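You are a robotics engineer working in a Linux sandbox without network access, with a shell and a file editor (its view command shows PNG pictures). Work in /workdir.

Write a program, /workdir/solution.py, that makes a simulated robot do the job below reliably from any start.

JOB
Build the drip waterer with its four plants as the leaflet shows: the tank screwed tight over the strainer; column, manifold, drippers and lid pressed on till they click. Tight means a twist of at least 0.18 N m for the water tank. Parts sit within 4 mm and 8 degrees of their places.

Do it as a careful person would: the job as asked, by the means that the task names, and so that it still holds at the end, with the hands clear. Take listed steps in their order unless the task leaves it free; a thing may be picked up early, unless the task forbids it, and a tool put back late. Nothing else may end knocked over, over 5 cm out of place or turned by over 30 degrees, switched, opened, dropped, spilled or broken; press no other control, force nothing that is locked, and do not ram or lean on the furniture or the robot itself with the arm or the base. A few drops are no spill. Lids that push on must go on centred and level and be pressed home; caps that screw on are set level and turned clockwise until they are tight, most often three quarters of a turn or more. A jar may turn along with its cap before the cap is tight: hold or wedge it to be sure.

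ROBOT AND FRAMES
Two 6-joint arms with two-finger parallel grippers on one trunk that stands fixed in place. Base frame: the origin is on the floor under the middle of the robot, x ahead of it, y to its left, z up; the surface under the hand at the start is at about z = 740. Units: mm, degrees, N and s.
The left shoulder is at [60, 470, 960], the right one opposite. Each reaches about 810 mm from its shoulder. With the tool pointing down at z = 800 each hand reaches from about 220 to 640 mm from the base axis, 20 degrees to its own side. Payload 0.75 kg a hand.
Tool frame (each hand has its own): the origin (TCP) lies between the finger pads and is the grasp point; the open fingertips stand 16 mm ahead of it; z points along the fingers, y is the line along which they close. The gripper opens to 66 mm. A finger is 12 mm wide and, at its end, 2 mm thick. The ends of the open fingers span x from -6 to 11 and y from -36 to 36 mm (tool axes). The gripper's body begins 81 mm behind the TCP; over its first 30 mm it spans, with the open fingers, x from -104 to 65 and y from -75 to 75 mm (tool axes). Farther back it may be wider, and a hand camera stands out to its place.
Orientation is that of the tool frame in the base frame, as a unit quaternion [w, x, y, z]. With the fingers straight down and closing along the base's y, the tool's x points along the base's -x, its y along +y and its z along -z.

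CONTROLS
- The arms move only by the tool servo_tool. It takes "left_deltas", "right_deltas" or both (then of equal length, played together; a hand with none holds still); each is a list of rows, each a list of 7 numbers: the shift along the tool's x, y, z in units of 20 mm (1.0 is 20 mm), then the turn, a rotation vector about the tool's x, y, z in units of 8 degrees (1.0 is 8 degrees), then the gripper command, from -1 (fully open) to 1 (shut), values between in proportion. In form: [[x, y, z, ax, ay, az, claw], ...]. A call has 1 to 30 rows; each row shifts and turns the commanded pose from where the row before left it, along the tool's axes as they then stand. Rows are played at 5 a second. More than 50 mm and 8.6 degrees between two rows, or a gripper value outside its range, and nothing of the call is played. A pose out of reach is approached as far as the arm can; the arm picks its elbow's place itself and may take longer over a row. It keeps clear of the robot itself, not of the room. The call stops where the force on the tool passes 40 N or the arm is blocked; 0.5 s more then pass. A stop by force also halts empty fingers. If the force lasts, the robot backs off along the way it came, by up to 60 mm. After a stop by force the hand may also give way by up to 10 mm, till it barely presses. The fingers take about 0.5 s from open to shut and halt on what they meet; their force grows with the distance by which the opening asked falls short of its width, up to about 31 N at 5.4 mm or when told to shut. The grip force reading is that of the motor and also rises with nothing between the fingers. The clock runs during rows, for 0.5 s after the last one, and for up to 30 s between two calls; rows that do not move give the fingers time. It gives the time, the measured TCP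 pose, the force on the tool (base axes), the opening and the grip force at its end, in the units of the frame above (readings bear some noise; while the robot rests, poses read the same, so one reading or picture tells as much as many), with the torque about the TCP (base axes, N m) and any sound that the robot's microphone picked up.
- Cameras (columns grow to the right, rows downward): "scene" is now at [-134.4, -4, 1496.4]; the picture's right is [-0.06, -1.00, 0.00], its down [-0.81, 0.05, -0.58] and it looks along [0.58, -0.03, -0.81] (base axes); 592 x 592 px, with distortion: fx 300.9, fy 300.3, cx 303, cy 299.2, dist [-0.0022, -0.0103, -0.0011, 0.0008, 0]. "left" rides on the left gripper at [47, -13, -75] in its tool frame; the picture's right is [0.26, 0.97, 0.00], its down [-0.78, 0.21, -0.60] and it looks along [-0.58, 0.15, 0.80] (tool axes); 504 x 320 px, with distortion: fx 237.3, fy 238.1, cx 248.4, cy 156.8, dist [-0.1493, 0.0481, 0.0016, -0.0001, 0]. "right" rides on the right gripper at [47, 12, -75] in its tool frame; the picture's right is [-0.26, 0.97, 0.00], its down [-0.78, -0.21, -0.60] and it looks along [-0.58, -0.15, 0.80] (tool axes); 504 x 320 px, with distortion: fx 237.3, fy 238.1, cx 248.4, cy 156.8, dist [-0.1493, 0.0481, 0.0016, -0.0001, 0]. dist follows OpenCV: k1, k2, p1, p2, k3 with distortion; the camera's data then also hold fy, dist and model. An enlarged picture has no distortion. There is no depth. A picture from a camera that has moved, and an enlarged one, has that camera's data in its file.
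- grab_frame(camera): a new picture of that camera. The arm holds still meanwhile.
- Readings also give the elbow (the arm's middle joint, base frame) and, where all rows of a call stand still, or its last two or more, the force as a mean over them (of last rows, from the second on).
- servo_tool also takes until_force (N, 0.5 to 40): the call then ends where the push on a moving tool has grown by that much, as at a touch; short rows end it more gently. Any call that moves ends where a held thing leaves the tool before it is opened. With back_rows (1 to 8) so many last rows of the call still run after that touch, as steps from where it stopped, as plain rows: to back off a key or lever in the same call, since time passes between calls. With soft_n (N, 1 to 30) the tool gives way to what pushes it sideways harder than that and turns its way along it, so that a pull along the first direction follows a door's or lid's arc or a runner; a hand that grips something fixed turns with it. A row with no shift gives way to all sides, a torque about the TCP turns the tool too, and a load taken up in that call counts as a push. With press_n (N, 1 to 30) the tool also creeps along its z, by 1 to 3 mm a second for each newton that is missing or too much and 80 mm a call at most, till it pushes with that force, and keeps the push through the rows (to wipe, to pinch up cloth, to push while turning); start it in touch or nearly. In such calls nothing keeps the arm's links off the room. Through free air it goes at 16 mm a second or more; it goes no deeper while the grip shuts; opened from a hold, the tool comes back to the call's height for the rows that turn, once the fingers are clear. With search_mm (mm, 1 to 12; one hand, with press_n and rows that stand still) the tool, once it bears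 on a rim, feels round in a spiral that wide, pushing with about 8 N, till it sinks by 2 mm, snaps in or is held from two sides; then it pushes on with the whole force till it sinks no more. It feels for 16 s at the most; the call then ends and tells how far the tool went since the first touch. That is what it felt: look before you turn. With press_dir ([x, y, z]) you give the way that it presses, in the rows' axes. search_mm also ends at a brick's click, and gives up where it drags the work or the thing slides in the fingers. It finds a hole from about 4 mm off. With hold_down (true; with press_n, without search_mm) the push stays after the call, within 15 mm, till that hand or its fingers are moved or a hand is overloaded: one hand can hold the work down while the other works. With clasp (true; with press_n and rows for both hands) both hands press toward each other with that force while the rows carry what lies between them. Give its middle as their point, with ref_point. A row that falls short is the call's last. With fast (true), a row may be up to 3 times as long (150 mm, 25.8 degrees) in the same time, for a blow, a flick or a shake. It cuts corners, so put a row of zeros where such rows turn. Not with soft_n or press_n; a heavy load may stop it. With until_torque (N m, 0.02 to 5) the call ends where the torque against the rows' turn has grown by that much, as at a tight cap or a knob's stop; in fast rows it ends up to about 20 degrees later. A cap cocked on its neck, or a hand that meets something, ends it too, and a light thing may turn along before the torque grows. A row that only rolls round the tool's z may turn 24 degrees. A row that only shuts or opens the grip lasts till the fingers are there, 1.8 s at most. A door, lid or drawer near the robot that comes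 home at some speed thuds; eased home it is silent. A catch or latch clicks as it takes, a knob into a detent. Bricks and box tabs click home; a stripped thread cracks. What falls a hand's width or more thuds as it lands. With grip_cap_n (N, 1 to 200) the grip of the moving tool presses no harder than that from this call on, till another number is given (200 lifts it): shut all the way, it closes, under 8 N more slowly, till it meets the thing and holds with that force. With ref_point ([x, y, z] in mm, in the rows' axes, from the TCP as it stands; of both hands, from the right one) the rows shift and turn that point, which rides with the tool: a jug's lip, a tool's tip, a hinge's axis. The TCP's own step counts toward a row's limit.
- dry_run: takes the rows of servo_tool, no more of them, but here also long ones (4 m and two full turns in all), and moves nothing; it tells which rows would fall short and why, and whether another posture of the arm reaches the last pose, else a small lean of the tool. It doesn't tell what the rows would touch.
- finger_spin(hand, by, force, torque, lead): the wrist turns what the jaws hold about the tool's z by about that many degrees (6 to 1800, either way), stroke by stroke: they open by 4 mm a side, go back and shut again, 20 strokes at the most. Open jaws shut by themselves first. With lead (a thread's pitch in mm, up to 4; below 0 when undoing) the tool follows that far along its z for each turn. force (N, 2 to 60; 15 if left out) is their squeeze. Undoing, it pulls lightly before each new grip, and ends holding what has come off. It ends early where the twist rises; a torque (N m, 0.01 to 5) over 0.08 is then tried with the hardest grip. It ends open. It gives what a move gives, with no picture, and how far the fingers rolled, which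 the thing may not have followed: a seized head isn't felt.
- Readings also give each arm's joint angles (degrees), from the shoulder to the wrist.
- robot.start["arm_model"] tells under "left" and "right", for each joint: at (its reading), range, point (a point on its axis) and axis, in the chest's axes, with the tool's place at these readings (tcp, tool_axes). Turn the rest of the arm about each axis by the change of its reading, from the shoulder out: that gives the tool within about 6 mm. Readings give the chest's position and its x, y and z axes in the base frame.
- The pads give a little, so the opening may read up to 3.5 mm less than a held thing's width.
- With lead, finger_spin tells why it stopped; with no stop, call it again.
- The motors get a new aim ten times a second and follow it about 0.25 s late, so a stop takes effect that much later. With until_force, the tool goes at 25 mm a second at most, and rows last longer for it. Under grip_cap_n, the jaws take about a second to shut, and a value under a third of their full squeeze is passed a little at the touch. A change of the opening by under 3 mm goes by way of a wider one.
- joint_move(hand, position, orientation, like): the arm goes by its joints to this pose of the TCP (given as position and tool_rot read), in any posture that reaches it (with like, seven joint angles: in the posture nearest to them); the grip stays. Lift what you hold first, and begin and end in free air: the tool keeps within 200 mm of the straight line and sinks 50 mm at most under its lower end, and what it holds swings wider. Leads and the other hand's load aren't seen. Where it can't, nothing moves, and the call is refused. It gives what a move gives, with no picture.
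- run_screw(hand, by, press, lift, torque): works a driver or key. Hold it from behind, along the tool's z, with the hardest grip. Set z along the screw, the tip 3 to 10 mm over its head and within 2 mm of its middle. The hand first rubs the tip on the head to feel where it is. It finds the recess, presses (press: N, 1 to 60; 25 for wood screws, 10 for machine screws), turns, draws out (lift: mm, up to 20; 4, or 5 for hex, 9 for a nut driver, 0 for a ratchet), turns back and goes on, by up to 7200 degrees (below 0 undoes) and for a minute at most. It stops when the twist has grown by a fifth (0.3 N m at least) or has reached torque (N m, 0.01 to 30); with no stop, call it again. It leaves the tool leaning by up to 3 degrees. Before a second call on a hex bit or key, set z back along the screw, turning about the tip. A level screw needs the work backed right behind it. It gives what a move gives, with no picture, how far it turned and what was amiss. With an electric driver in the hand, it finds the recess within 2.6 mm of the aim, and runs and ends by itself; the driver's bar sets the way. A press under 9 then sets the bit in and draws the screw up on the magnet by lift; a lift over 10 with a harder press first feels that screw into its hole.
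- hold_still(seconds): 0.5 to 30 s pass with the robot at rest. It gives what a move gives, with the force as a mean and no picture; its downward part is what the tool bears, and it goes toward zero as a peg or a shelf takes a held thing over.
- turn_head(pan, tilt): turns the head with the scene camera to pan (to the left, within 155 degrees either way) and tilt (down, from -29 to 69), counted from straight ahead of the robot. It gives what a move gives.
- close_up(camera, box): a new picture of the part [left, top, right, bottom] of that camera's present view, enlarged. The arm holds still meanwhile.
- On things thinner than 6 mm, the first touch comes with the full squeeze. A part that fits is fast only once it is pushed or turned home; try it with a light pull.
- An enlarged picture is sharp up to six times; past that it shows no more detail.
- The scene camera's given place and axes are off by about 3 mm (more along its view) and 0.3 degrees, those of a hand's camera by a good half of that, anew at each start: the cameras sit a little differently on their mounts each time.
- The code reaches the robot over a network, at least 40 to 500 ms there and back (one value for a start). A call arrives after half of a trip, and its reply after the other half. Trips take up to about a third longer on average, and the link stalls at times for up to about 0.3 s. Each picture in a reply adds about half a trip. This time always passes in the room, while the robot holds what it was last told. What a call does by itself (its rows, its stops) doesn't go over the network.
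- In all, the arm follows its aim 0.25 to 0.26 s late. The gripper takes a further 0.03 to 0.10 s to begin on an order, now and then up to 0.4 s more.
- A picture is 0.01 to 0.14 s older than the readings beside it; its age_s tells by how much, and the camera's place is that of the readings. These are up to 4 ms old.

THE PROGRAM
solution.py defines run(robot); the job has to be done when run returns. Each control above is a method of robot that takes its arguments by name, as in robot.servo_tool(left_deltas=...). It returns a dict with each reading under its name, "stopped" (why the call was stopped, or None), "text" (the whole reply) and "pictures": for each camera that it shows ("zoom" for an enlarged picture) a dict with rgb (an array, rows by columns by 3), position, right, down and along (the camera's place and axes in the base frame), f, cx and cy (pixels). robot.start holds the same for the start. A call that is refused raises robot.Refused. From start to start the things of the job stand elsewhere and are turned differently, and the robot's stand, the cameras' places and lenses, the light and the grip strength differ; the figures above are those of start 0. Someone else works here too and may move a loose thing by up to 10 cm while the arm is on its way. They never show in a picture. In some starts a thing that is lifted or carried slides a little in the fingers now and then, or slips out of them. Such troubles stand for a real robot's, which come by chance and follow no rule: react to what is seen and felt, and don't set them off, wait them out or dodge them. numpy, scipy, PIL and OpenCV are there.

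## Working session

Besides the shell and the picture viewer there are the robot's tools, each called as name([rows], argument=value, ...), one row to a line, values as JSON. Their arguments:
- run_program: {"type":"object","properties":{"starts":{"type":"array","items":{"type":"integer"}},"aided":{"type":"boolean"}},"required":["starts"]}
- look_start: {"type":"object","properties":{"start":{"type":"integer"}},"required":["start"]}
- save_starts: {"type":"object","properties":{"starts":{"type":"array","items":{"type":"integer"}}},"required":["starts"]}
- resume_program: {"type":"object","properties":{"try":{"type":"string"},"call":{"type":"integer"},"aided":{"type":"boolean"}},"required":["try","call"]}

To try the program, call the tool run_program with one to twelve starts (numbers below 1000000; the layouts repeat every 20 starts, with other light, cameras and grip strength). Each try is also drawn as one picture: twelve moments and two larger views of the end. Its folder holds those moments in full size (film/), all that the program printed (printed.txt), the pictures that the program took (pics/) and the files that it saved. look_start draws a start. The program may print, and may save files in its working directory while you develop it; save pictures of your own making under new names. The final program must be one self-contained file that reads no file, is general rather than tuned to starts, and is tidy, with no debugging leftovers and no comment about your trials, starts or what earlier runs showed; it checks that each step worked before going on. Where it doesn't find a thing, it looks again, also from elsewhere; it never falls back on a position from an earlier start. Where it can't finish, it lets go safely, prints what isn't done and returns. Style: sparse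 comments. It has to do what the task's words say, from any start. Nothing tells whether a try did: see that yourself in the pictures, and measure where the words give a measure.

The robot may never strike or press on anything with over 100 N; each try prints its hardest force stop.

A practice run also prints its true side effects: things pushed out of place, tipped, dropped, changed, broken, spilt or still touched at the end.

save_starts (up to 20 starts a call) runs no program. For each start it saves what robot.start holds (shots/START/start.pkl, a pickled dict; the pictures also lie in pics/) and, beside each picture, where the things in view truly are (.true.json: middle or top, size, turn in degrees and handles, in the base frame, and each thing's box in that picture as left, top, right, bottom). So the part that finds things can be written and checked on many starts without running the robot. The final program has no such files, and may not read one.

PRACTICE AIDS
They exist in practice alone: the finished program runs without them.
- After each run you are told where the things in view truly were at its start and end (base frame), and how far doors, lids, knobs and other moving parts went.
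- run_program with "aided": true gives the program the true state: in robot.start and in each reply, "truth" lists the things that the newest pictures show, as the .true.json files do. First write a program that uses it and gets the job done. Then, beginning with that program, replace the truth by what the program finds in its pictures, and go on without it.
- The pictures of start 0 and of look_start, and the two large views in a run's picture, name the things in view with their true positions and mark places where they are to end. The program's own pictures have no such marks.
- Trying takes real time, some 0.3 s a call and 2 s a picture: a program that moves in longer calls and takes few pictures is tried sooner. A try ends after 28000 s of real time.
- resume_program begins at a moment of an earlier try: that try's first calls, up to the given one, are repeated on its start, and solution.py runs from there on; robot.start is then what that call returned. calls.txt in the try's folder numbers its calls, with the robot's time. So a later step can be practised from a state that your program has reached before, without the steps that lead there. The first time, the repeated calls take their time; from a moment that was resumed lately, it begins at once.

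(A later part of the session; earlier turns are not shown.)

```bash
cd /workdir && cat src/a_math.py src/b_shapes.py src/c_parts.py
```

```text
"""Builds the drip waterer: column, pots, manifold, drippers, strainer, tank, lid.

Parts and hands are located by fitting edge models to the pictures of the head
and hand cameras; the same fits teach each arm how far it is from its readings.
"""
from dataclasses import dataclass
from functools import cached_property, lru_cache
from itertools import combinations

import cv2
import numpy as np
from scipy.spatial import ConvexHull
from scipy.spatial.transform import Rotation

UP = np.array([0.0, 0.0, 1.0])
DEG = np.pi / 180


class Trouble(Exception):
    """A step did not work."""


# ---------------------------------------------------------------- geometry

def norm(v):
    return float(np.linalg.norm(v))


def unit(v):
    return v / np.maximum(np.linalg.norm(v, axis=-1, keepdims=True), 1e-9)


def damped(matrix, target, damping):
    return np.linalg.solve(matrix.T @ matrix + damping ** 2 * np.eye(matrix.shape[1]), matrix.T @ target)


def rot(vector):
    return cv2.Rodrigues(np.array(vector, float))[0]


def rotvec(matrix):
    return Rotation.from_matrix(matrix).as_rotvec()


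def pose(position=(0, 0, 0), axes=None):
    T = np.eye(4)
    T[:3, 3] = position
    if axes is not None:
        T[:3, :3] = axes
    return T


def upright(position, yaw=0.0):
    return pose(position, rot(UP * yaw * DEG))


def inverse(T):
    return pose(-T[:3, :3].T @ T[:3, 3], T[:3, :3].T)


def apply(T, points):
    return np.asarray(points, float) @ T[:3, :3].T + T[:3, 3]


def shifted(T, by):
    return pose(T[:3, 3] + by, T[:3, :3])


def nudged(T, twist):
    """T shifted, and turned about its own origin, in its parent's axes."""
    return pose(T[:3, 3] + twist[:3], rot(twist[3:]) @ T[:3, :3])


def twist_to(A, B):
    return np.r_[B[:3, 3] - A[:3, 3], rotvec(B[:3, :3] @ A[:3, :3].T)]


def yaw_of(T):
    return np.arctan2(T[1, 0] - T[0, 1], T[0, 0] + T[1, 1]) / DEG


def heading_of(T):
    return np.arctan2(T[1, 2], T[0, 2]) / DEG


def tilt_of(T):
    return np.arccos(np.clip(T[2, 2], -1, 1)) / DEG


def wrap(angle, period=360.0):
    return (angle + period / 2) % period - period / 2


def leaning(heading, lean):
    """Tool axes with the fingers closing level, `lean` degrees from straight down."""
    return rot(UP * heading * DEG) @ rot([0, -lean * DEG, 0]) @ np.diag([-1.0, 1.0, -1.0])


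def spread(x, y, z, rx, ry, rz):
    """Covariance of a twist, from deviations in mm and degrees."""
    return np.diag(np.array([x, y, z, rx * DEG, ry * DEG, rz * DEG]) ** 2)


# ------------------------------------------------------------------ shapes

ANY, GREEN, GREY, WHITE, BLACK, RED, YELLOW, BLUE, WOOD, LEAF = range(10)
EDGE_STEP = 1.0


class Shape:
    """Sample points on a part's edges, and the convex solids that can hide them."""

    def __init__(self):
        self.edges, self.cones, self.solids = [], [], []

    def line(self, a, b, tint):
        self.edges.append(line_samples(np.array(a, float), np.array(b, float), tint))
        return self

    def circle(self, z, r, tint, at=(0, 0)):
        a = np.linspace(0, 2 * np.pi, int(2 * np.pi * r / EDGE_STEP), endpoint=False)
        c, s, o = np.cos(a), np.sin(a), np.zeros_like(a)
        self.edges.append(np.c_[at[0] + r * c, at[1] + r * s, o + z, -s, c, o, o + tint])
        return self

    def frame(self, z, half, tint, at=(0, 0)):
        corners = rectangle(z, half, at)
        for k in range(4):
            self.line(corners[k - 1], corners[k], tint)
        return self

    def solid(self, vertices, opaque=True):
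        vertices = np.array(vertices, float)
        planes = np.unique(ConvexHull(vertices).equations.round(5), axis=0)
        middle = vertices.mean(0)
        radius = np.linalg.norm(vertices - middle, axis=1).max() if opaque else -np.inf
        self.solids.append((planes, middle, radius, vertices))
        return self

    def cone(self, z0, r0, z1, r1, tint=None, at=(0, 0), rims=(True, True), opaque=True):
        self.solid([[at[0] + r * np.cos(t), at[1] + r * np.sin(t), z]
                    for z, r in ((z0, r0), (z1, r1)) for t in np.arange(20) * np.pi / 10], opaque)
        if tint is not None:
            self.cones.append((z0, r0, z1, r1, tint, np.array(at, float)))
            for drawn, z, r in zip(rims, (z0, z1), (r0, r1)):
                if drawn:
                    self.circle(z, r, tint, at)
        return self

    def block(self, z0, half0, z1, half1, tint=None, at=(0, 0), rims=(True, True)):
        low, high = rectangle(z0, half0, at), rectangle(z1, half1, at)
        self.solid(np.r_[low, high])
        if tint is not None:
            for a, b in zip(low, high):
                self.line(a, b, tint)
            for drawn, z, half in zip(rims, (z0, z1), (half0, half1)):
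                if drawn:
                    self.frame(z, half, tint, at)
        return self

    def samples(self, eye):
        """Rows of point, tangent and tint: the edges, and the outlines seen from `eye`."""
        rows = [np.zeros((0, 7))] + self.edges
        for z0, r0, z1, r1, tint, at in self.cones:
            away = eye[:2] - at
            cos = (r0 + (r1 - r0) * (eye[2] - z0) / (z1 - z0)) / max(norm(away), 1e-6)
            if abs(cos) < 0.98:
                for side in (-1, 1):
                    a = np.arctan2(away[1], away[0]) + side * np.arccos(cos)
                    out = np.array([np.cos(a), np.sin(a)])
                    rows.append(line_samples(np.r_[at + r0 * out, z0], np.r_[at + r1 * out, z1], tint))
        return np.concatenate(rows)

    def hides(self, eye, points, grow=-0.15):
        rays = eye - points
        length = np.linalg.norm(rays, axis=1)
        rays = rays / length[:, None]
        hidden = np.zeros(len(points), bool)
        for planes, middle, radius, _ in self.solids:
            along = np.clip(((middle - points) * rays).sum(1), 0, length)
            miss = np.linalg.norm(points + along[:, None] * rays - middle, axis=1)
            near = np.flatnonzero((miss < radius + grow + 1) & ~hidden)
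            if len(near):
                rate = rays[near] @ planes[:, :3].T + 1e-9
                t = (grow - points[near] @ planes[:, :3].T - planes[:, 3]) / rate
                enter = np.where(rate < 0, t, 0).max(1)
                leave = np.minimum(np.where(rate > 0, t, np.inf).min(1), length[near])
                hidden[near] = leave > np.maximum(enter, 0)
        return hidden

    def distance(self, points):
        """A lower bound of each point's distance from the solids; below 0 inside."""
        return np.min([(points @ p[:, :3].T + p[:, 3]).max(1) for p, *_ in self.solids], axis=0)

    def vertices(self):
        return np.concatenate([s[3] for s in self.solids])

    @cached_property
    def cloud(self):
        """Points all over the solids' faces."""
        rng, points = np.random.default_rng(0), [self.vertices()] + [e[::4, :3] for e in self.edges]
        for *_, vertices in self.solids:
            for a, b, c in vertices[ConvexHull(vertices).simplices]:
                points.append(rng.dirichlet([1, 1, 1], round(norm(np.cross(b - a, c - a)) / 60)) @ [a, b, c])
        return np.concatenate(points)


def line_samples(a, b, tint):
    n = max(1, round(norm(b - a) / EDGE_STEP))
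    t = (np.arange(n)[:, None] + 0.5) / n
    return np.c_[a + t * (b - a), np.tile(np.r_[unit(b - a), tint], (n, 1))]


def rectangle(z, half, at):
    a, b = np.broadcast_to(half, 2)
    return np.array([[at[0] + i * a, at[1] + j * b, z] for i, j in ((1, 1), (-1, 1), (-1, -1), (1, -1))], float)


def compass(radius):
    return [(radius, 0), (0, radius), (-radius, 0), (0, -radius)]


def base_shape():
    s = Shape().cone(0, 106, 11.5, 105.3, GREEN, rims=(False, True))
    s.block(12, 17, 34, 17, GREEN).frame(34, 8.1, GREEN)
    for at in compass(70):
        s.cone(12, 24.4, 24, 24.4, GREEN, at).circle(24, 20.2, GREEN, at)
    return s


def column_shape():
    s = Shape().block(0, 6, 3, 8, BLACK).block(3, 8, 18, 8, BLACK, rims=(False, False))
    s.block(18, 10.9, 79.7, 10.9, GREY)
    return s.block(79.7, 8, 89, 8, GREY).block(89, 8, 92, 6, GREY, rims=(False, True))


def pot_shape():
    s = Shape().cone(0, 17.1, 32, 21.6, ANY, rims=(True, False)).cone(32, 23, 41.8, 23, WHITE)
    return s.circle(41.8, 20.3, WHITE).cone(44, 19, 68, 17)


def manifold_shape():
    s = Shape().block(0, 13.8, 15, 13.8, BLACK, rims=(True, False)).block(15, 21.8, 26.7, 21.8, BLACK)
    for at in compass(51):
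        half = (30.8, 9.9) if at[0] else (9.9, 30.8)
        s.block(15.2, half, 26.7, half, BLACK, at)
    for at in compass(70):
        s.circle(26.7, 3.8, BLACK, at)
    return s.cone(26.7, 15.2, 38, 15.2, BLACK, rims=(False, True)).circle(38, 6.8, BLACK)


def dripper_shape():
    s = Shape().cone(0, 1, 8, 3.2, BLACK, rims=(False, False)).cone(8, 3.2, 26, 3.2, BLACK, rims=(False, False))
    return s.cone(26, 7.2, 42, 7.2, RED)


def strainer_shape():
    s = Shape().cone(0, 4.8, 3.6, 6.4, ANY, rims=(True, False)).cone(3.6, 6.4, 16.3, 6.4, ANY, rims=(False, False))
    return s.cone(16.3, 10.4, 19.3, 10.4, YELLOW).cone(19.3, 5.9, 35.7, 5.9, YELLOW)


def tank_shape():
    s = Shape().cone(0, 20.3, 13.4, 20.3, BLUE, rims=(True, False)).cone(13.4, 27, 17.9, 27, BLUE)
    s.circle(17.9, 12.3, BLUE).circle(80, 23.7, BLUE)
    s.cone(74.7, 26.9, 80, 26.9, BLUE, opaque=False)
    return s.cone(17.9, 26.9, 74.7, 26.9, ANY, rims=(False, False), opaque=False)


def lid_shape():
    s = Shape().cone(0, 19.5, 5, 23.5, BLUE, rims=(True, False)).cone(5, 23.5, 8.7, 23.5, BLUE, rims=(False, False))
    return s.cone(8.7, 27.4, 12.8, 27.4, BLUE).cone(12.8, 8.7, 28.2, 8.7, BLUE)


def pot_board_shape():
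    return Shape().block(0, (99.8, 119.8), 8.7, (99.8, 119.8), WOOD).block(8.7, 19.8, 28.5, 19.8, WOOD, (0, -75))


def parts_board_shape():
    s = Shape().block(0, (149.8, 139.8), 8.7, (149.8, 139.8), WOOD)
    return s.block(8.7, (14.8, 124.8), 36.8, (14.8, 124.8), WOOD, (-110, 0))


def finger_outline(gap):
    s = Shape()
    for side in (-1, 1):
        y = side * gap / 2
        s.line([-1.2, y, 15.6], [9.2, y, 15.6], BLACK).line([-1.2, y, 15.6], [-9.2, y, -30], BLACK)
        s.line([9.0, y + side * 0.5, 15.6], [18.2, y + side * 8.5, -20], BLACK)
    return s


@lru_cache(None)
def hand_shape(side, gap):
    s = Shape()
    for sign in (-1, 1):
        for sections in (((16, (-1.5, 9.3), 1), (-35, (-16, 22), 13)), ((-35, (-16, 22), 13), (-81, (-30, 27), 22))):
            s.solid([[x, sign * (gap / 2 + y), z] for z, xs, thick in sections for x in xs for y in (0, thick)])
    s.block(-111, (33, 75), -81, (33, 75)).block(-230, 30, -111, 30)
    s.block(-140, (40, 22), -90, (40, 22), at=(-66, 0))
    return s.block(-97, (17, 12), -80, (17, 12), at=(48, -14 if side == "left" else 14))


@dataclass(frozen=True, eq=False)
class Kind:
    """Sizes are in the part's own frame, whose origin is the middle of its foot."""

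    name: str
    shape: Shape
    places: list         # on the base
    seat: float          # height of the foot when it is home
    stored: float        # height of the foot on its board
    depth: float         # from first entering to home
    width: float         # between the fingers
    grip: float          # height of the grasp
    pinch: tuple         # the point of the tool that holds it there
    leans: tuple
    top: float
    push: float          # the hardest push that it gets, in N
    square: bool = False

    @property
    def clicks(self):
        return self.push > 10


MIDDLE, PADS, TIPS = [(0, 0)], (2, 0, 3), (6, 0, 12)
COLUMN = Kind("column", column_shape(), MIDDLE, 16, 10.8, 18, 22, 62, PADS, (45, 50, 55, 60), 92, 23, True)
POT = Kind("pot", pot_shape(), compass(70), 12, 8.7, 12, 46, 37, (4, 0, 9), (45, 50, 55, 60), 68, 3)
MANIFOLD = Kind("manifold", manifold_shape(), MIDDLE, 95.7, 8.7, 12, 30, 34, TIPS, (25, 30, 35, 40, 45, 50, 55), 38, 23, True)
DRIPPER = Kind("dripper", dripper_shape(), compass(70), 96.4, 10.9, 26, 14.4, 34, TIPS, (25, 30, 35, 40, 45, 50, 55), 42, 18)
STRAINER = Kind("strainer", strainer_shape(), MIDDLE, 117.7, 20.4, 17, 11.4, 27.5, TIPS, (25, 30, 35, 40, 45, 50, 55), 36, 5)
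TANK = Kind("tank", tank_shape(), MIDDLE, 122.5, 8.7, 31, 53, 50, PADS, (40,), 80, 3)
LID = Kind("lid", lid_shape(), MIDDLE, 194.1, 8.7, 9, 17, 21, TIPS, (25, 30, 35, 40, 45, 50, 55), 28, 23)
KINDS = (COLUMN, POT, MANIFOLD, DRIPPER, STRAINER, TANK, LID)
BOARDS = (
    (pot_board_shape(), [(COLUMN, (0, -75))] + [(POT, (x, y)) for x in (-50, 50) for y in (0, 80)]),
    (parts_board_shape(), [(DRIPPER, (-110, y)) for y in (-50, 0, 50, 100)]
     + [(STRAINER, (-110, -100)), (LID, (-20, 100)), (TANK, (100, 100)), (MANIFOLD, (45, -40))]))
```

```bash
cd /workdir && cat src/d_vision.py
```

```text
# ------------------------------------------------------------------ vision

class Body:
    """A rigid thing whose pose is given in its parent's frame, or in the base frame."""

    def __init__(self, name, shape=None, local=None, parent=None):
        self.name, self.shape, self.parent = name, shape, parent
        self.local = np.eye(4) if local is None else local
        self.halo = -0.15

    @property
    def pose(self):
        return self.local if self.parent is None else self.parent.pose @ self.local

    @property
    def at(self):
        return self.pose[:3, 3].copy()

    def attach(self, parent):
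        T = self.pose
        self.parent, self.local = parent, T if parent is None else inverse(parent.pose) @ T

    def rides_on(self, other):
        return self is other or (self.parent is not None and self.parent.rides_on(other))


def ramp(x, zero, one):
    return np.clip((x - zero) / (one - zero), 0, 1)


def tint_maps(rgb):
    """How well each pixel fits each tint, from 0 to 1."""
    r, g, b = np.moveaxis(np.log(rgb + 6), 2, 0)
    u, v, light = r - g, b - g, rgb.max(2)
    neutral = ramp(abs(u), 0.38, 0.22) * ramp(v, -0.55, -0.3) * ramp(v, 0.45, 0.3)
    maps = {
        ANY: np.ones_like(u),
        GREEN: ramp(u, -0.05, -0.22) * ramp(v, 0.12, -0.02) * ramp(v - u, -0.45, -0.2),
        GREY: neutral * ramp(light, 30, 55),
        WHITE: ramp(abs(u), 0.45, 0.3) * ramp(v, -0.7, -0.45) * ramp(light, 45, 80),
        BLACK: ramp(light, 115, 80) * ramp(abs(u), 0.45, 0.28) * ramp(v, -0.65, -0.4),
        RED: ramp(u, 0.55, 0.8) * ramp(v, -0.7, -0.45),
        YELLOW: ramp(v, -0.75, -1.05) * ramp(u, -0.1, 0.05) * ramp(u, 0.55, 0.42) * ramp(light, 50, 80),
        BLUE: ramp(v - u, 0.25, 0.5) * ramp(v, -0.05, 0.1),
        WOOD: ramp(u - v, 0.15, 0.3) * ramp(u, 0.7, 0.55) * ramp(u, -0.05, 0.05),
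        LEAF: ramp(u, -0.05, -0.2) * ramp(v - u, -0.2, -0.4),
    }
    return np.array([maps[k] for k in range(len(maps))], np.float32)


class View:
    """One undistorted picture of a camera."""

    BINS = 8

    def __init__(self, camera, picture):
        self.camera, self.f = camera, picture["f"]
        self.centre = np.array([picture["cx"], picture["cy"]], float)
        raw = np.asarray(picture["rgb"], np.float32)
        self.rgb = cv2.GaussianBlur(raw, (0, 0), 0.8)
        self.size = np.array(raw.shape[1::-1])
        self.tints = tint_maps(self.rgb)
        self.beside = np.array([cv2.dilate(t, np.ones((5, 5))) for t in self.tints])
        smooth = cv2.GaussianBlur(raw, (0, 0), 1.2)
        gx, gy = (cv2.Sobel(smooth, -1, i, 1 - i, scale=1 / 8) for i in (1, 0))
        xx, xy, yy = (gx * gx).mean(2), (gx * gy).mean(2), (gy * gy).mean(2)
        self.floor = 0.5 + 0.008 * smooth.mean(2) + np.sqrt(np.percentile(xx + yy, 25))
        oriented = []
        for a in np.arange(self.BINS) * np.pi / self.BINS:
            across = np.maximum(np.cos(a) ** 2 * xx + np.sin(2 * a) * xy + np.sin(a) ** 2 * yy, 0)
            slope = np.maximum(np.sqrt(across) - 1.5 * np.sqrt(np.maximum(xx + yy - across, 0)), 0)
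            oriented.append(slope ** 2 / (slope ** 2 + self.floor ** 2))
        self.oriented = np.array(oriented, np.float32)
        self.blurred = {}

    def project(self, points):
        p = apply(inverse(self.camera.pose), points)
        return self.centre + self.f * p[..., :2] / np.maximum(p[..., 2:], 1e-3)

    def on_level(self, pixel, z):
        T = self.camera.pose
        ray = T[:3, :3] @ np.r_[(pixel - self.centre) / self.f, 1]
        return T[:3, 3] + ray * (z - T[2, 3]) / ray[2]

    def coarse(self, level):
        """Edge and tint maps, each pixel standing for 2**level pixels."""
        if level not in self.blurred:
            k = 2 ** level

            def shrink(m):
                wide = cv2.dilate(m, np.ones((k | 1, k | 1)))
                return cv2.blur(wide, (2 * k + 1, 2 * k + 1))[::k, ::k]
            self.blurred[level] = [np.array([shrink(m) for m in maps]) for maps in (self.oriented, self.beside)]
        return self.blurred[level]

    def scan(self, shape, T, shifts):
        """How well the shape fits the picture at each shift of the pose T."""
        trace = Trace(self, [Body("", shape, T)], [])
        trace.take(trace.rows[::len(trace.rows) // 90 + 1])
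        along = self.project(trace.points(0.1)) - self.project(trace.points())
        bins = np.rint(np.arctan2(along[:, 0], -along[:, 1]) * self.BINS / np.pi).astype(int) % self.BINS
        back = inverse(self.camera.pose)
        points, moves = apply(back, trace.points()), shifts @ back[:3, :3].T

        def rate(which, stride, level, plain):
            p = (points[::stride] + moves[which, None]).astype(np.float32)
            edges, tints = self.coarse(level)
            at = ((self.centre + self.f * p[..., :2] / p[..., 2:]) / 2 ** level + 0.5).astype(np.int32)
            inside = ((at >= 0) & (at < edges.shape[:0:-1])).all(2)
            col, row = at[..., 0] * inside, at[..., 1] * inside
            match = plain + (1 - plain) * edges[bins[::stride], row, col]
            return (match * tints[trace.tints[::stride], row, col] * inside).mean(1)

        scores = np.zeros(len(shifts))
        if len(points):
            tinted = np.flatnonzero(rate(np.arange(len(shifts)), len(points) // 10 + 1, 2, 1.0) > 0.55)
            scores[tinted] = rate(tinted, 1, 1, 0.15)
        return scores

    def nearest_edges(self, pixels, normals, tints, reach):
        """Offset along each normal to the likeliest edge, and how much to trust it."""
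        steps = np.arange(-np.ceil(reach) - 1.5, np.ceil(reach) + 1.6, 0.5)
        line = pixels[:, None] + steps[None, :, None] * normals[:, None]
        sideways = (normals[:, ::-1] * [-1, 1])[:, None]
        rows = [cv2.remap(self.rgb, (line + k * sideways).astype(np.float32), None, cv2.INTER_LINEAR,
                          borderMode=cv2.BORDER_REPLICATE) for k in (-1.5, 0, 1.5)]
        profile = sum(rows) / 3
        slope = np.sqrt(((profile[:, 2:] - profile[:, :-2]) ** 2).mean(2))
        askew = np.sqrt(((rows[2] - rows[0])[:, 2:-2] ** 2).mean(2)) / 3
        before, here, after = slope[:, :-2], slope[:, 1:-1], slope[:, 2:]
        col, row = np.moveaxis(np.clip(np.rint(line[:, 2:-2]), 0, self.size - 1).astype(int), 2, 0)
        trust = (ramp(here / self.floor[row, col], 0.5, 1.6) * ramp(askew / (here + 1e-6), 0.7, 0.35)
                 * self.beside[tints[:, None], row, col] * ((here >= before) & (here > after)))
        offset = steps[2:-2] + 0.25 * np.clip((after - before) / np.maximum(2 * here - before - after, 1e-6), -1, 1)
        best = np.argmax(trust * here ** 0.25 * np.exp(-(offset / reach) ** 2 * 2), axis=1)
        index = np.arange(len(best))
        return offset[index, best], trust[index, best]


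class Trace:
    """The visible edge points of some bodies in one view."""

    def __init__(self, view, bodies, screens):
        self.view, self.bodies = view, bodies
        eye, rows = view.camera.at, []
        for k, body in enumerate(bodies):
            s = body.shape.samples(apply(inverse(body.pose), eye))
            a, b = (view.project(apply(body.pose, s[:, :3] + d * s[:, 3:6])) for d in (0, EDGE_STEP))
            keep = (np.arange(len(s)) * 0.618034) % 1 < np.linalg.norm(b - a, axis=1) / 4
            keep &= ((a > 4) & (a < view.size - 5)).all(1)
            rows.append(np.c_[s[keep], np.full(keep.sum(), k)])
        self.take(np.concatenate(rows))
        points, hidden = self.points(), np.zeros(len(self.rows), bool)
        for body in set(bodies) | set(screens):
            back = inverse(body.pose)
            hidden |= body.shape.hides(apply(back, eye), apply(back, points), body.halo)
        self.take(self.rows[~hidden])

    def take(self, rows):
        self.rows, self.tints, self.owner = rows, rows[:, 6].astype(int), rows[:, 7].astype(int)

    def points(self, ahead=0.0):
        T = np.array([b.pose for b in self.bodies])[self.owner]
        return np.einsum("nij,nj->ni", T[:, :3, :3], self.rows[:, :3] + ahead * self.rows[:, 3:6]) + T[:, :3, 3]

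    def linearise(self, free):
        """Pixels, edge normals, and the pixels' rates of change with the free bodies' twists."""
        view, points = self.view, self.points()
        pixels = view.project(points)
        normals = unit(view.project(self.points(0.1)) - pixels)[:, ::-1] * [-1, 1]
        axes = view.camera.pose[:3, :3]
        p = (points - view.camera.at) @ axes
        rate = view.f / p[:, 2, None, None] * (axes.T[:2] - (p[:, :2] / p[:, 2:])[:, :, None] * axes[:, 2])
        blocks = []
        for body in free:
            sign = np.array([b.rides_on(body) for b in self.bodies], float) - view.camera.rides_on(body)
            frame = np.eye(3) if body.parent is None else body.parent.pose[:3, :3]
            turn = np.cross((points - body.at)[:, None], rate)
            blocks.append(np.concatenate([rate @ frame, turn @ frame], 2) * sign[self.owner, None, None])
        return pixels, normals, np.concatenate(blocks, 2)


class Fit:
    """Moves the free bodies, within their covariances, till their edges lie on the pictures' edges."""

    NOISE = 1.5

    def __init__(self, sights, free, screens=(), search=True):
        self.sights, self.free, self.screens = sights, list(free), screens
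        self.origin = [b.local.copy() for b in self.free]
        roots = []
        for k, body in enumerate(self.free):
            w, v = np.linalg.eigh(free[body])
            block = np.zeros((6 * len(free), 6))
            block[6 * k:6 * k + 6] = v * np.sqrt(np.maximum(w, 0))
            roots.append(block[:, w > 1e-12])
        self.root = np.concatenate(roots, 1)
        self.x = np.zeros(self.root.shape[1])
        starts = [self.x] + (self.search() if search else [])
        ends = [(self.refine(x), self.x) for x in starts]
        self.score = self.refine(max(ends, key=lambda e: e[0])[1], (2, 1.5))

    def place(self, x):
        self.x = x
        for body, T, twist in zip(self.free, self.origin, (self.root @ x).reshape(-1, 6)):
            body.local = nudged(T, twist)

    def undo(self):
        self.place(0 * self.x)

    def traces(self):
        found = [Trace(view, bodies, self.screens) for view, bodies in self.sights]
        return [t for t in found if len(t.rows)]

    def search(self, count=500, rounds=7, runs=2):
        """Cross-entropy search on ever finer edge maps."""
        rng, tables, found = np.random.default_rng(0), [], []
        for t in self.traces():
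            share = np.minimum(1, 110 / np.bincount(t.owner).clip(1))
            t.take(t.rows[rng.random(len(t.rows)) < share[t.owner]])
            pixels, normals, rate = t.linearise(self.free)
            bins = np.rint(np.arctan2(normals[:, 1], normals[:, 0]) * View.BINS / np.pi).astype(int) % View.BINS
            tables.append((t, pixels.astype(np.float32), bins, (rate @ self.root).astype(np.float32)))
        for _ in range(runs if tables else 0):
            mean, cov = self.x, np.eye(len(self.x)) * 1.3
            for _ in range(rounds):
                xs = mean + rng.standard_normal((count, len(mean))) @ np.linalg.cholesky(cov).T
                score = -0.25 * (xs ** 2).sum(1)
                for t, pixels, bins, rate in tables:
                    moves = (rate.reshape(-1, len(mean)) @ xs.T.astype(np.float32)).reshape(-1, 2, count)
                    level = int(np.clip(np.log2(moves.std(2).mean() / 1.5 + 1e-6), 0, 3))
                    edges, tints = t.view.coarse(level)
                    at = ((pixels[:, :, None] + moves) / 2 ** level + 0.5).astype(np.int32)
                    col, row = at[:, 0].clip(0, edges.shape[2] - 1), at[:, 1].clip(0, edges.shape[1] - 1)
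                    score += (edges[bins[:, None], row, col] * tints[t.tints[:, None], row, col]).sum(0)
                elite = xs[np.argsort(-score)[:count // 12]]
                mean, cov = elite.mean(0), 0.85 * np.atleast_2d(np.cov(elite.T)) + 0.15 * cov
            found.append(mean)
        return found

    def refine(self, x, reaches=(5, 4, 3, 2.5, 2, 1.5)):
        self.place(x)
        traces = self.traces()
        for reach in reaches:
            self.information = np.zeros((len(self.root),) * 2)
            pull, self.tally = np.zeros(len(self.root)), []
            for t in traces:
                pixels, normals, rate = t.linearise(self.free)
                offset, trust = t.view.nearest_edges(pixels, normals, t.tints, reach)
                weight = trust * np.maximum(1 - (offset / (reach + 0.5)) ** 2, 0) ** 2
                J = np.einsum("ni,nij->nj", normals, rate) / self.NOISE
                self.information += J.T @ (J * weight[:, None])
                pull += J.T @ (weight * offset) / self.NOISE
                self.tally.append((t, weight))
            stiffness = self.root.T @ self.information @ self.root + np.eye(len(x))
            self.place(self.x + np.linalg.solve(stiffness, self.root.T @ pull - self.x))
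        self.posterior = self.root @ np.linalg.solve(stiffness, self.root.T)
        return sum((w - 0.25).sum() for _, w in self.tally) - 0.5 * self.x @ self.x

    def support(self, body=None, view=None):
        """The share of the expected edge points that were found, and how many were expected."""
        weights = [np.zeros(0)]
        for t, weight in self.tally:
            if view in (None, t.view):
                weights += [weight[t.owner == k] for k, b in enumerate(t.bodies) if body in (None, b)]
        weights = np.concatenate(weights)
        return weights.sum() / max(len(weights), 1), len(weights)

    def covariance(self, body):
        k = 6 * self.free.index(body)
        return self.posterior[k:k + 6, k:k + 6]


def camera_pose(picture):
    axes = np.array([picture["right"], picture["down"], picture["along"]], float).T
    return pose(picture["position"], Rotation.from_matrix(axes).as_matrix())
```

```bash
cd /workdir && cat src/e_arm.py src/f_world.py
```

```text
# -------------------------------------------------------------------- arms

JOINTS = [0, 1, 3, 4, 5, 6]
OPEN = 66.0
LEAST_BEND = 10 * DEG
JOINT_STEP = np.array([8, 8, 9, 12, 9, 12]) * DEG
LEAST_MOVE = np.array([0.025, 0.04, 0.06, 0.15, 0.08, 0.2]) * DEG
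STIFFNESS = np.array([1.5, 3.5, 5.5, 1.0, 2.4, 0.4]) / DEG  # N m per radian


class Arm:
    """One soft arm, steered by the true pose of its hand.

    Friction lets each joint rest anywhere in a band round its command, so a joint
    is commanded to the band's edge to move and to its middle to stay.
    """

    def __init__(self, job, side):
        self.job, self.side = job, side
        start = job.robot.start
        model = start["arm_model"][side]
        chest = pose(start["chest position"], Rotation.from_matrix(np.array(start["chest axes"]).T).as_matrix())
        self.zero = np.array(model["at"])[JOINTS] * DEG
        self.limits = 0.99 * np.array(model["range"])[JOINTS].T * DEG
        self.points = apply(chest, np.array(model["point"])[JOINTS])
        self.axes = unit(np.array(model["axis"])[JOINTS] @ chest[:3, :3].T)
        self.tool = chest @ pose(model["tcp"], Rotation.from_matrix(np.array(model["tool_axes"]).T).as_matrix())
        self.shoulder = self.points[1]
        self.wrist = apply(inverse(self.tool), self.points[4])
        self.q, self.opening = self.zero, OPEN
        self.errors = np.zeros(self.error_terms(self.q).shape[1])
        self.doubt = np.eye(len(self.errors))
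        self.hand = Body(side + " hand")
        self.hand.halo = 0.5
        self.links = [Body("link", Shape().block(-30, 38, 330, 38)) for _ in range(2)]
        self.read(start)
        self.command = self.forward(self.q)[0]
        self.camera = Body(side, None, inverse(self.command) @ camera_pose(start["pictures"][side]), self.hand)
        self.trim = np.zeros((6, 2))
        self.trim_doubt = (0.4 * self.band(self.q)[1][:, None, None]) ** 2 * np.eye(2)
        self.held = None

    def forward(self, q):
        """Tool pose, Jacobian, and a point on each joint's axis."""
        T, axes, points = np.eye(4), [], []
        for axis, point, angle in zip(self.axes, self.points, q - self.zero):
            axes.append(T[:3, :3] @ axis)
            points.append(apply(T, point))
            R = rot(axis * angle)
            T = T @ pose(point - R @ point, R)
        T, axes, points = T @ self.tool, np.array(axes), np.array(points)
        return T, np.r_[np.cross(axes, T[:3, 3] - points).T, axes.T], points

    def gravity(self, q):
        """Rough torque of the links' weight about each joint, in N m."""
        T, J, p = self.forward(q)
        links = ((1, 8.0, 0.3 * p[1] + 0.7 * p[2]), (2, 3.5, (p[2] + p[3]) / 2),
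                 (3, 4.0, (p[3] + p[4]) / 2), (5, 7.0, apply(T, [-10, 0, -110])))
        return sum((J[3:].T * np.cross(middle - p, -weight * UP)).sum(1) * (np.arange(6) <= last)
                   for last, weight, middle in links) / 1000

    def error_terms(self, q):
        """The hand's twist for one deviation of each cause: zeros, sag, scale, tool, mount, lengths, scatter."""
        T, J, p = self.forward(q)
        R, zero, one = T[:3, :3], np.zeros((3, 3)), np.eye(3)
        return np.hstack([
            J * DEG * [0.5, 1.0, 1.5, 1.5, 2.0, 1.5],
            J * DEG * self.gravity(q) * [0, 0.08, 0.4, 1.5, 1.5, 1.5],
            J * (q - self.zero) * 0.004,
            np.block([[2.0 * R, zero], [zero, DEG * R]]),
            np.block([[3.0 * one, 0.5 * DEG * np.cross(one, T[:3, 3] - p[1]).T], [zero, 0.5 * DEG * one]]),
            np.r_[unit(p[[2, 4]] - p[[1, 2]]).T, zero[:, :2]],
            np.diag([0.4] * 3 + [0.12 * DEG] * 3)])

    def true_pose(self, q):
        return nudged(self.forward(q)[0], self.error_terms(q) @ self.errors)

    def uncertainty(self):
        """Covariance of the hand's pose before a new look, which forgets the last look's scatter."""
        self.doubt[-6:], self.doubt[:, -6:] = 0, 0
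        self.doubt[-6:, -6:] = np.eye(6)
        self.errors[-6:] = 0
        self.hand.local = self.true_pose(self.q)
        H = self.error_terms(self.q)
        return H @ self.doubt @ H.T

    def learn(self, prior, posterior):
        """Takes over what a fit found out about the hand's pose."""
        gain = self.doubt @ self.error_terms(self.q).T @ np.linalg.inv(prior)
        self.errors = self.errors + gain @ twist_to(self.true_pose(self.q), self.hand.pose)
        self.doubt = self.doubt - gain @ (prior - posterior) @ gain.T
        self.doubt += 0.002 * (np.eye(len(self.doubt)) - self.doubt)

    def read(self, reply):
        w, x, y, z = reply[self.side + "_tool_rot"]
        seen = pose(reply[self.side + "_position"], Rotation.from_quat([x, y, z, w]).as_matrix())
        q = np.array(reply[self.side + "_joint angles"])[JOINTS] * DEG
        T, J, joints = self.forward(q)
        weight = np.array([0.01] * 3 + [1.0] * 3)
        self.q = q + np.linalg.lstsq(np.r_[J * weight[:, None], np.eye(6)],
                                     np.r_[twist_to(T, seen) * weight, np.zeros(6)], rcond=None)[0]
        self.gap = reply[self.side + "_finger_gap"]
        self.force = np.array(reply.get(self.side + "_mean force", reply[self.side + "_force"]), float)
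        self.torque = np.array(reply[self.side + "_torque"], float)
        self.hand.local, self.hand.shape = self.true_pose(self.q), hand_shape(self.side, round(self.gap))
        for link, a, b in zip(self.links, joints[[1, 2]], joints[[2, 4]]):
            along, across = unit(b - a), J[3:, 1]
            link.local = pose(a, np.c_[np.cross(across, along), across, along])

    def heading_to(self, point):
        return np.arctan2(point[1] - self.shoulder[1], point[0] - self.shoulder[0]) / DEG

    def stretch(self, T):
        return norm(apply(T, self.wrist) - self.shoulder)

    def posture(self, T):
        """The readings for a tool pose, with the elbow up and the wrist bent forward."""
        upper, fore = self.points[2] - self.shoulder, self.points[4] - self.points[2]
        a, b = norm(upper), norm(fore)

        def angles(v):
            c = min(norm(v), a + b - 0.1)
            rise = np.arctan2(v[2], norm(v[:2])) + np.arccos((a * a + c * c - b * b) / (2 * a * c))
            elbow = np.arccos((c * c - a * a - b * b) / (2 * a * b))
            return np.array([np.arctan2(v[1], v[0]) * self.axes[0, 2], -rise, elbow])

        q = self.zero[:3] + angles(apply(T, self.wrist) - self.shoulder) - angles(upper + fore)
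        straight, J, _ = self.forward(np.r_[q, 0, 0, 0])
        roll, pitch, spin = J[3:, 3:].T
        frame = np.c_[roll, pitch, np.cross(roll, pitch)]
        M = frame.T @ T[:3, :3] @ straight[:3, :3].T @ frame
        return np.r_[q, np.arctan2(M[1, 0], -M[2, 0]), np.arccos(np.clip(M[0, 0], -1, 1)),
                     np.arctan2(M[0, 1], M[0, 2]) * (roll @ spin)]

    def solve(self, T):
        """The joint readings at which the hand truly is at T."""
        q, weight = self.posture(T), np.array([0.005] * 3 + [1.0] * 3)
        for _ in range(3):
            aim = nudged(T, -self.error_terms(q) @ self.errors)
            q = self.posture(aim)
        for _ in range(3):
            now, J, _ = self.forward(q)
            miss = twist_to(now, aim) * weight
            q = q + damped(J * weight[:, None], miss, 0.01)
        if norm(miss) > 0.005:
            raise Trouble(f"the {self.side} arm cannot reach {T[:3, 3].round()}")
        return q

    def band(self, q):
        """Middle and half width of the band in which each joint rests round its command."""
        load = self.gravity(q)
        middle = load * [0, 0.195, 0.11, 0.6, 0.35, 0] * DEG
        half = (np.array([0.14, 0.6, 0.15, 0.18, 0.24, 0.22]) + abs(load) * [0, 0.075, 0.09, 0, 0, 0]) * DEG
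        return middle + self.trim[:, 0], np.maximum(half + self.trim[:, 1], 0.2 * half)

    def commanded(self, q, way):
        middle, half = self.band(q)
        return q - middle + way * half

    def rows_to(self, T):
        twist = twist_to(self.command, T)
        n = int(max(norm(twist[:3]) / 48, norm(twist[3:]) / DEG / 8.2)) + 1
        rows, claw = [], float(np.clip(1 - 2 * self.opening / OPEN, -1, 1))
        for _ in range(n):
            back = self.command[:3, :3].T
            rows.append([*map(float, back @ twist[:3] / n / 20), *map(float, back @ twist[3:] / n / DEG / 8), claw])
            self.command = nudged(self.command, twist / n)
        return rows

    def play(self, commands):
        rows = [row for q in commands for row in self.rows_to(self.forward(q)[0])]
        for k in range(0, len(rows), 30):
            reply = self.job.call("servo_tool", **{self.side + "_deltas": rows[k:k + 30]})
            if reply["stopped"] or "out of reach" in reply["text"]:
                self.resync()
                raise Trouble(f"the {self.side} arm was stopped on its way")

    def resync(self):
        """Rows are relative to the last command, so give the robot one that is known."""
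        q = self.commanded(self.q, 0)
        self.command = T = self.forward(q)[0]
        try:
            self.job.call("joint_move", hand=self.side, position=T[:3, 3].tolist(),
                          orientation=np.roll(Rotation.from_matrix(T[:3, :3]).as_quat(), 1).tolist(),
                          like=np.insert(q / DEG, 2, 0).tolist())
        except self.job.robot.Refused:
            self.command = self.forward(self.q)[0]

    def follow(self, path, free=True):
        """Takes the joints along a path; in free air, learns where the friction band lies."""
        start, steps = self.q, np.diff([self.q] + path, axis=0)
        ways = np.sign(steps) * (abs(steps).sum(0) > LEAST_MOVE)
        commands = [self.commanded(q, way) for q, way in zip(path, ways)]
        self.play(commands + commands[-1:] * 2 + [self.commanded(path[-1], 0.3 * ways[-1])])
        if free:
            self.learn_band(start, path[-1], ways[-1])

    def learn_band(self, start, aim, way):
        half, far = self.band(aim)[1], min(norm(aim - start) / (30 * DEG), 1)
        stuck = (way * (self.q - start) < 0.02 * DEG)
        miss = np.clip(self.q - aim - 0.04 * DEG * way * stuck, -0.7 * DEG, 0.7 * DEG)
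        noise = 0.05 * DEG + (0.05 + 0.1 * far) * half
        noise[[3, 5]] *= 2 / max(abs(np.sin(aim[4])), 0.05)
        for k in range(6):
            self.trim_doubt[k] += (0.012 * DEG + 0.12 * far * half[k]) ** 2 * np.diag([1, 0.4])
            if way[k]:
                h = np.array([1, -way[k]])
                gain = self.trim_doubt[k] @ h / (h @ self.trim_doubt[k] @ h + noise[k] ** 2)
                self.trim[k] += gain * miss[k]
                self.trim_doubt[k] -= np.outer(gain, h @ self.trim_doubt[k])

    def line(self, start, goal, step):
        """Postures that take the TCP straight to the goal and the wrist round its singular posture."""
        s = np.linspace(0, 1, 400)
        change = goal - start
        squeeze = min(1, 170 * DEG / max(abs(change[3]), 1e-6))
        wrist = (1 - s) * start[4] + s * goal[4] * np.exp(1j * squeeze * change[3])
        dense = start + np.outer(s, change) + np.outer(np.angle(wrist) / squeeze - s * change[3], [0, 0, 0, 1, 0, -1])
        dense[:, 4] = np.maximum(abs(wrist), LEAST_BEND)
        dense = dense.clip(*self.limits)
        here = self.forward(start)[0]
        twist = twist_to(here, self.forward(goal)[0])
        steady = max(norm(twist[:3]) / step, norm(twist[3:]) / DEG / 6.5, 0.1) / len(s)
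        rows = np.r_[0, np.maximum((abs(np.diff(dense, axis=0)) / JOINT_STEP).max(1), steady).cumsum()]
        t = np.linspace(0, 1, int(1.3 * rows[-1]) + 2)[1:]
        path = []
        for share in np.interp((0.4 * t + 0.6 * t * t * (3 - 2 * t)) * rows[-1], rows, s):
            q = np.array([np.interp(share, s, joint) for joint in dense.T])
            for _ in range(5):
                T, J, _ = self.forward(q)
                q[:3] += damped(J[:3, :3], here[:3, 3] + share * twist[:3] - T[:3, 3], 25)
            path.append(q)
        return path

    def path_through(self, poses, step=30.0):
        path = [self.q]
        for T in poses:
            path += self.line(path[-1], self.solve(T), step)
        return path[1:]

    def move(self, *poses, step=30.0, free=True):
        self.follow(self.path_through(poses, step), free)

    def settle(self, T, point=(0, 0, 0), within=0.7, height=3.0, tries=5):
        """Trims the joints till a point of the hand is where T puts it."""
        aim = apply(T, point)
        for _ in range(tries):
            here = self.true_pose(self.q)
            miss, turn = aim - apply(here, point), twist_to(here, T)[3:]
            if norm(turn) > (0.6 + within / 2) * DEG:
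                self.move(T, step=10)
            elif norm(miss[:2]) > within or abs(miss[2]) > height:
                miss[2] *= abs(miss[2]) > height / 2
                J = self.forward(self.q)[1]
                rate = J[:3, :3] + np.cross(J[3:, :3].T, here[:3, :3] @ point).T
                self.follow([self.q + np.r_[0.9 * np.linalg.solve(rate, miss), 0, 0, 0]])
            else:
                return

    def press(self, path, point, force):
        """Follows a path while a point of the hand bears straight down."""
        T, J, _ = self.forward(path[-1])
        push = -force * UP
        torque = J.T @ np.r_[push, np.cross(T[:3, :3] @ point, push)] / 1000
        ways = np.clip(np.diff([self.q] + path, axis=0) / LEAST_MOVE, -1, 1)
        commands = [self.commanded(q, way) + torque / STIFFNESS for q, way in zip(path, ways)]
        self.play(commands + commands[-1:])

    def twist(self, path, torque):
        """Follows a path till the twist against it has grown by `torque`; tells whether it has."""
        ways = np.clip(np.diff([self.q] + path, axis=0) / LEAST_MOVE, -1, 1)
        rows = [row for q, way in zip(path, ways) for row in self.rows_to(self.forward(self.commanded(q, way))[0])]
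        reply = self.job.call("servo_tool", **{self.side + "_deltas": rows}, until_torque=torque)
        if reply["stopped"]:
            self.command = self.forward(self.q)[0]
        return reply["stopped"]

    def relax(self):
        self.play([self.commanded(self.q, 0)] * 2)

    def grip(self, opening, **options):
        self.opening = opening
        self.job.call("servo_tool", **{self.side + "_deltas": self.rows_to(self.command) * 4}, **options)


# ------------------------------------------------------------------- world

TABLE = 740.0
WORKTOP = np.array([[300.0, -640.0], [770.0, 560.0]])


class Part(Body):
    def __init__(self, kind, local):
        super().__init__(kind.name, kind.shape, local)
        self.kind, self.place = kind, None

    def leeway(self, shift, height, tilt, turn):
        """Covariance of its twist; a round part's turn about its own axis is left alone."""
        to_parent = np.eye(3) if self.parent is None else self.parent.pose[:3, :3].T
        frame = np.block([[to_parent, np.zeros((3, 3))], [np.zeros((3, 3)), self.local[:3, :3]]])
        return frame @ spread(shift, shift, height, tilt, tilt, turn * self.kind.square) @ frame.T


class World:
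    """The robot, and what its cameras have shown of the things on the table."""

    def __init__(self, robot):
        self.robot, self.heard = robot, ""
        self.arms = [Arm(self, side) for side in ("left", "right")]
        self.lenses = {name: (p["f"], np.array([p["cx"], p["cy"]]), np.array(np.shape(p["rgb"])[1::-1]))
                       for name, p in robot.start["pictures"].items()}
        self.head = Body("scene")
        self.base = Body("base", base_shape())
        self.boards, self.parts = [], []

    @property
    def things(self):
        return [self.base] + self.boards + self.parts

    def call(self, control, **arguments):
        reply = getattr(self.robot, control)(**arguments)
        for arm in self.arms:
            arm.read(reply)
        self.heard += reply["text"].lower()
        return reply

    def view(self, camera, centre=None, radius=None):
        f, principal, size = self.lenses[camera.name]
        middle = half = size / 2
        if centre is not None:
            p = apply(inverse(camera.pose), centre)
            half = half * min(f * radius / abs(p[2]) / half[1], 1)
            middle = np.clip(principal + f * p[:2] / p[2], half, size - half)
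        box = [int(round(c)) for c in np.r_[middle - half, middle + half]]
        return View(camera, self.robot.close_up(camera=camera.name, box=box)["pictures"]["zoom"])

    def turn_head(self, pan, tilt):
        self.call("turn_head", pan=pan, tilt=tilt)
        self.call("hold_still", seconds=0.5)
        self.head.local = camera_pose(self.robot.grab_frame(camera="scene")["pictures"]["scene"])

    def fit(self, views, free, bodies=None, search=True):
        screens = self.things + [body for arm in self.arms for body in [arm.hand] + arm.links]
        return Fit([(view, bodies or self.things) for view in views], free, screens, search)

    def look(self, views, free):
        """Fits the free things and the hands whose cameras took the views."""
        priors = {arm: arm.uncertainty() for arm in self.arms if any(v.camera is arm.camera for v in views)}
        fit = self.fit(views, {**free, **{arm.hand: prior for arm, prior in priors.items()}})
        for arm, prior in priors.items():
            if all(fit.support(view=v)[0] > 0.35 for v in views if v.camera is arm.camera):
                arm.learn(prior, fit.covariance(arm.hand))
            arm.hand.local = arm.true_pose(arm.q)
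        return fit

    def overview(self):
        return [self.view(self.head, [520, y, TABLE + 20], 200) for y in (330, -20, -370)]

    def candidates(self, views, shape, rests, count):
        """The likeliest poses of a shape; `rests` are poses at x = y = 0 in which it could lie."""
        found = []
        for view in views:
            middle = view.on_level(view.size / 2, TABLE) * [1, 1, 0]
            shifts = np.mgrid[-250:300:2.5, -240:240:2.5, 0:1].reshape(3, -1).T
            spots = (middle + shifts)[:, :2]
            shifts = shifts[((spots > WORKTOP[0]) & (spots < WORKTOP[1])).all(1)]
            for rest in rests:
                scores = view.scan(shape, shifted(rest, middle), shifts)
                for _ in range(count):
                    best = np.argmax(scores)
                    found.append((scores[best], shifted(rest, middle + shifts[best]), view))
                    scores[np.linalg.norm(shifts - shifts[best], axis=1) < 12] = 0
        kept = []
        for score, T, view in sorted(found, key=lambda f: -f[0]):
            if score > 0.3 and all(norm(T[:3, 3] - other[:3, 3]) > 12 for other, _ in kept):
                kept.append((T, view))
        return kept[:count]

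    def detect(self, views, shape, height, count, square):
        """Poses of up to `count` things of this shape that stand on the table or a board."""
        reach = np.linalg.norm(shape.vertices()[:, :2], axis=1).max()
        yaws = np.arange(-45, 45, 6 if reach > 40 else 18) if square else [0]
        found = []
        for T, view in self.candidates(views, shape, [upright(UP * (TABLE + height), a) for a in yaws], count + 2):
            body = Body("", shape, T)
            fit = Fit([(view, [body])], {body: spread(2, 2, 0, 0, 0, 5 * square)}, search=square)
            found.append((fit.support()[0], body.pose))
        kept = []
        for support, T in sorted(found, key=lambda f: -f[0]):
            if support > 0.3 and all(norm(T[:3, 3] - other[:3, 3]) > 1.8 * reach for other in kept):
                kept.append(T)
        return kept[:count]

    def survey(self):
        """Finds the base, the parts and their boards, and levels the head camera by them."""
        views = self.overview()
        bases = self.detect(views, self.base.shape, 0, 1, True)
        self.parts = [Part(kind, T) for kind in KINDS
                      for T in self.detect(views, kind.shape, kind.stored, len(kind.places), kind.square)]
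        if not bases or len(self.parts) < sum(len(kind.places) for kind in KINDS):
            raise Trouble("the base or some of the parts were not found")
        self.base.local = bases[0]
        self.boards = [Body("board", shape, self.board_pose(slots)) for shape, slots in BOARDS]
        free = {part: part.leeway(3, 0, 0, 3) for part in self.parts}
        free.update({body: spread(3, 3, 0, 0, 0, 1.5) for body in self.boards + [self.base]})
        self.fit(views, {**free, self.head: spread(0, 0, 4, 0.4, 0.4, 0)}, search=False)

    def board_pose(self, slots):
        """The pose that puts most of a board's slots under parts of their kind."""
        pairs = np.array([(complex(*at), complex(*p.at[:2])) for kind, at in slots for p in self.parts if p.kind is kind])
        options = []
        for (a, seen_a), (b, seen_b) in combinations(pairs, 2):
            if a != b and seen_a != seen_b:
                turn = np.exp(1j * np.angle((seen_b - seen_a) / (b - a)))
                at = (seen_a + seen_b - turn * (a + b)) / 2
                options.append((np.exp(-abs(at + turn * pairs[:, 0] - pairs[:, 1]) ** 2 / 50).sum(), at, turn))
        _, at, turn = max(options, key=lambda o: o[0])
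        return upright([at.real, at.imag, TABLE], np.angle(turn) / DEG)

    def align_camera(self, arm):
        """Finds the hand camera's place from the fingers' outlines at two openings."""
        sights = []
        for opening in (24, OPEN):
            arm.grip(opening)
            sights.append((self.view(arm.camera), [Body("fingers", finger_outline(arm.gap), None, arm.hand)]))
        fit = Fit(sights, {arm.camera: spread(1.5, 1.5, 1.5, 0.15, 0.15, 0.15)})
        if fit.support()[0] < 0.4:
            fit.undo()
```

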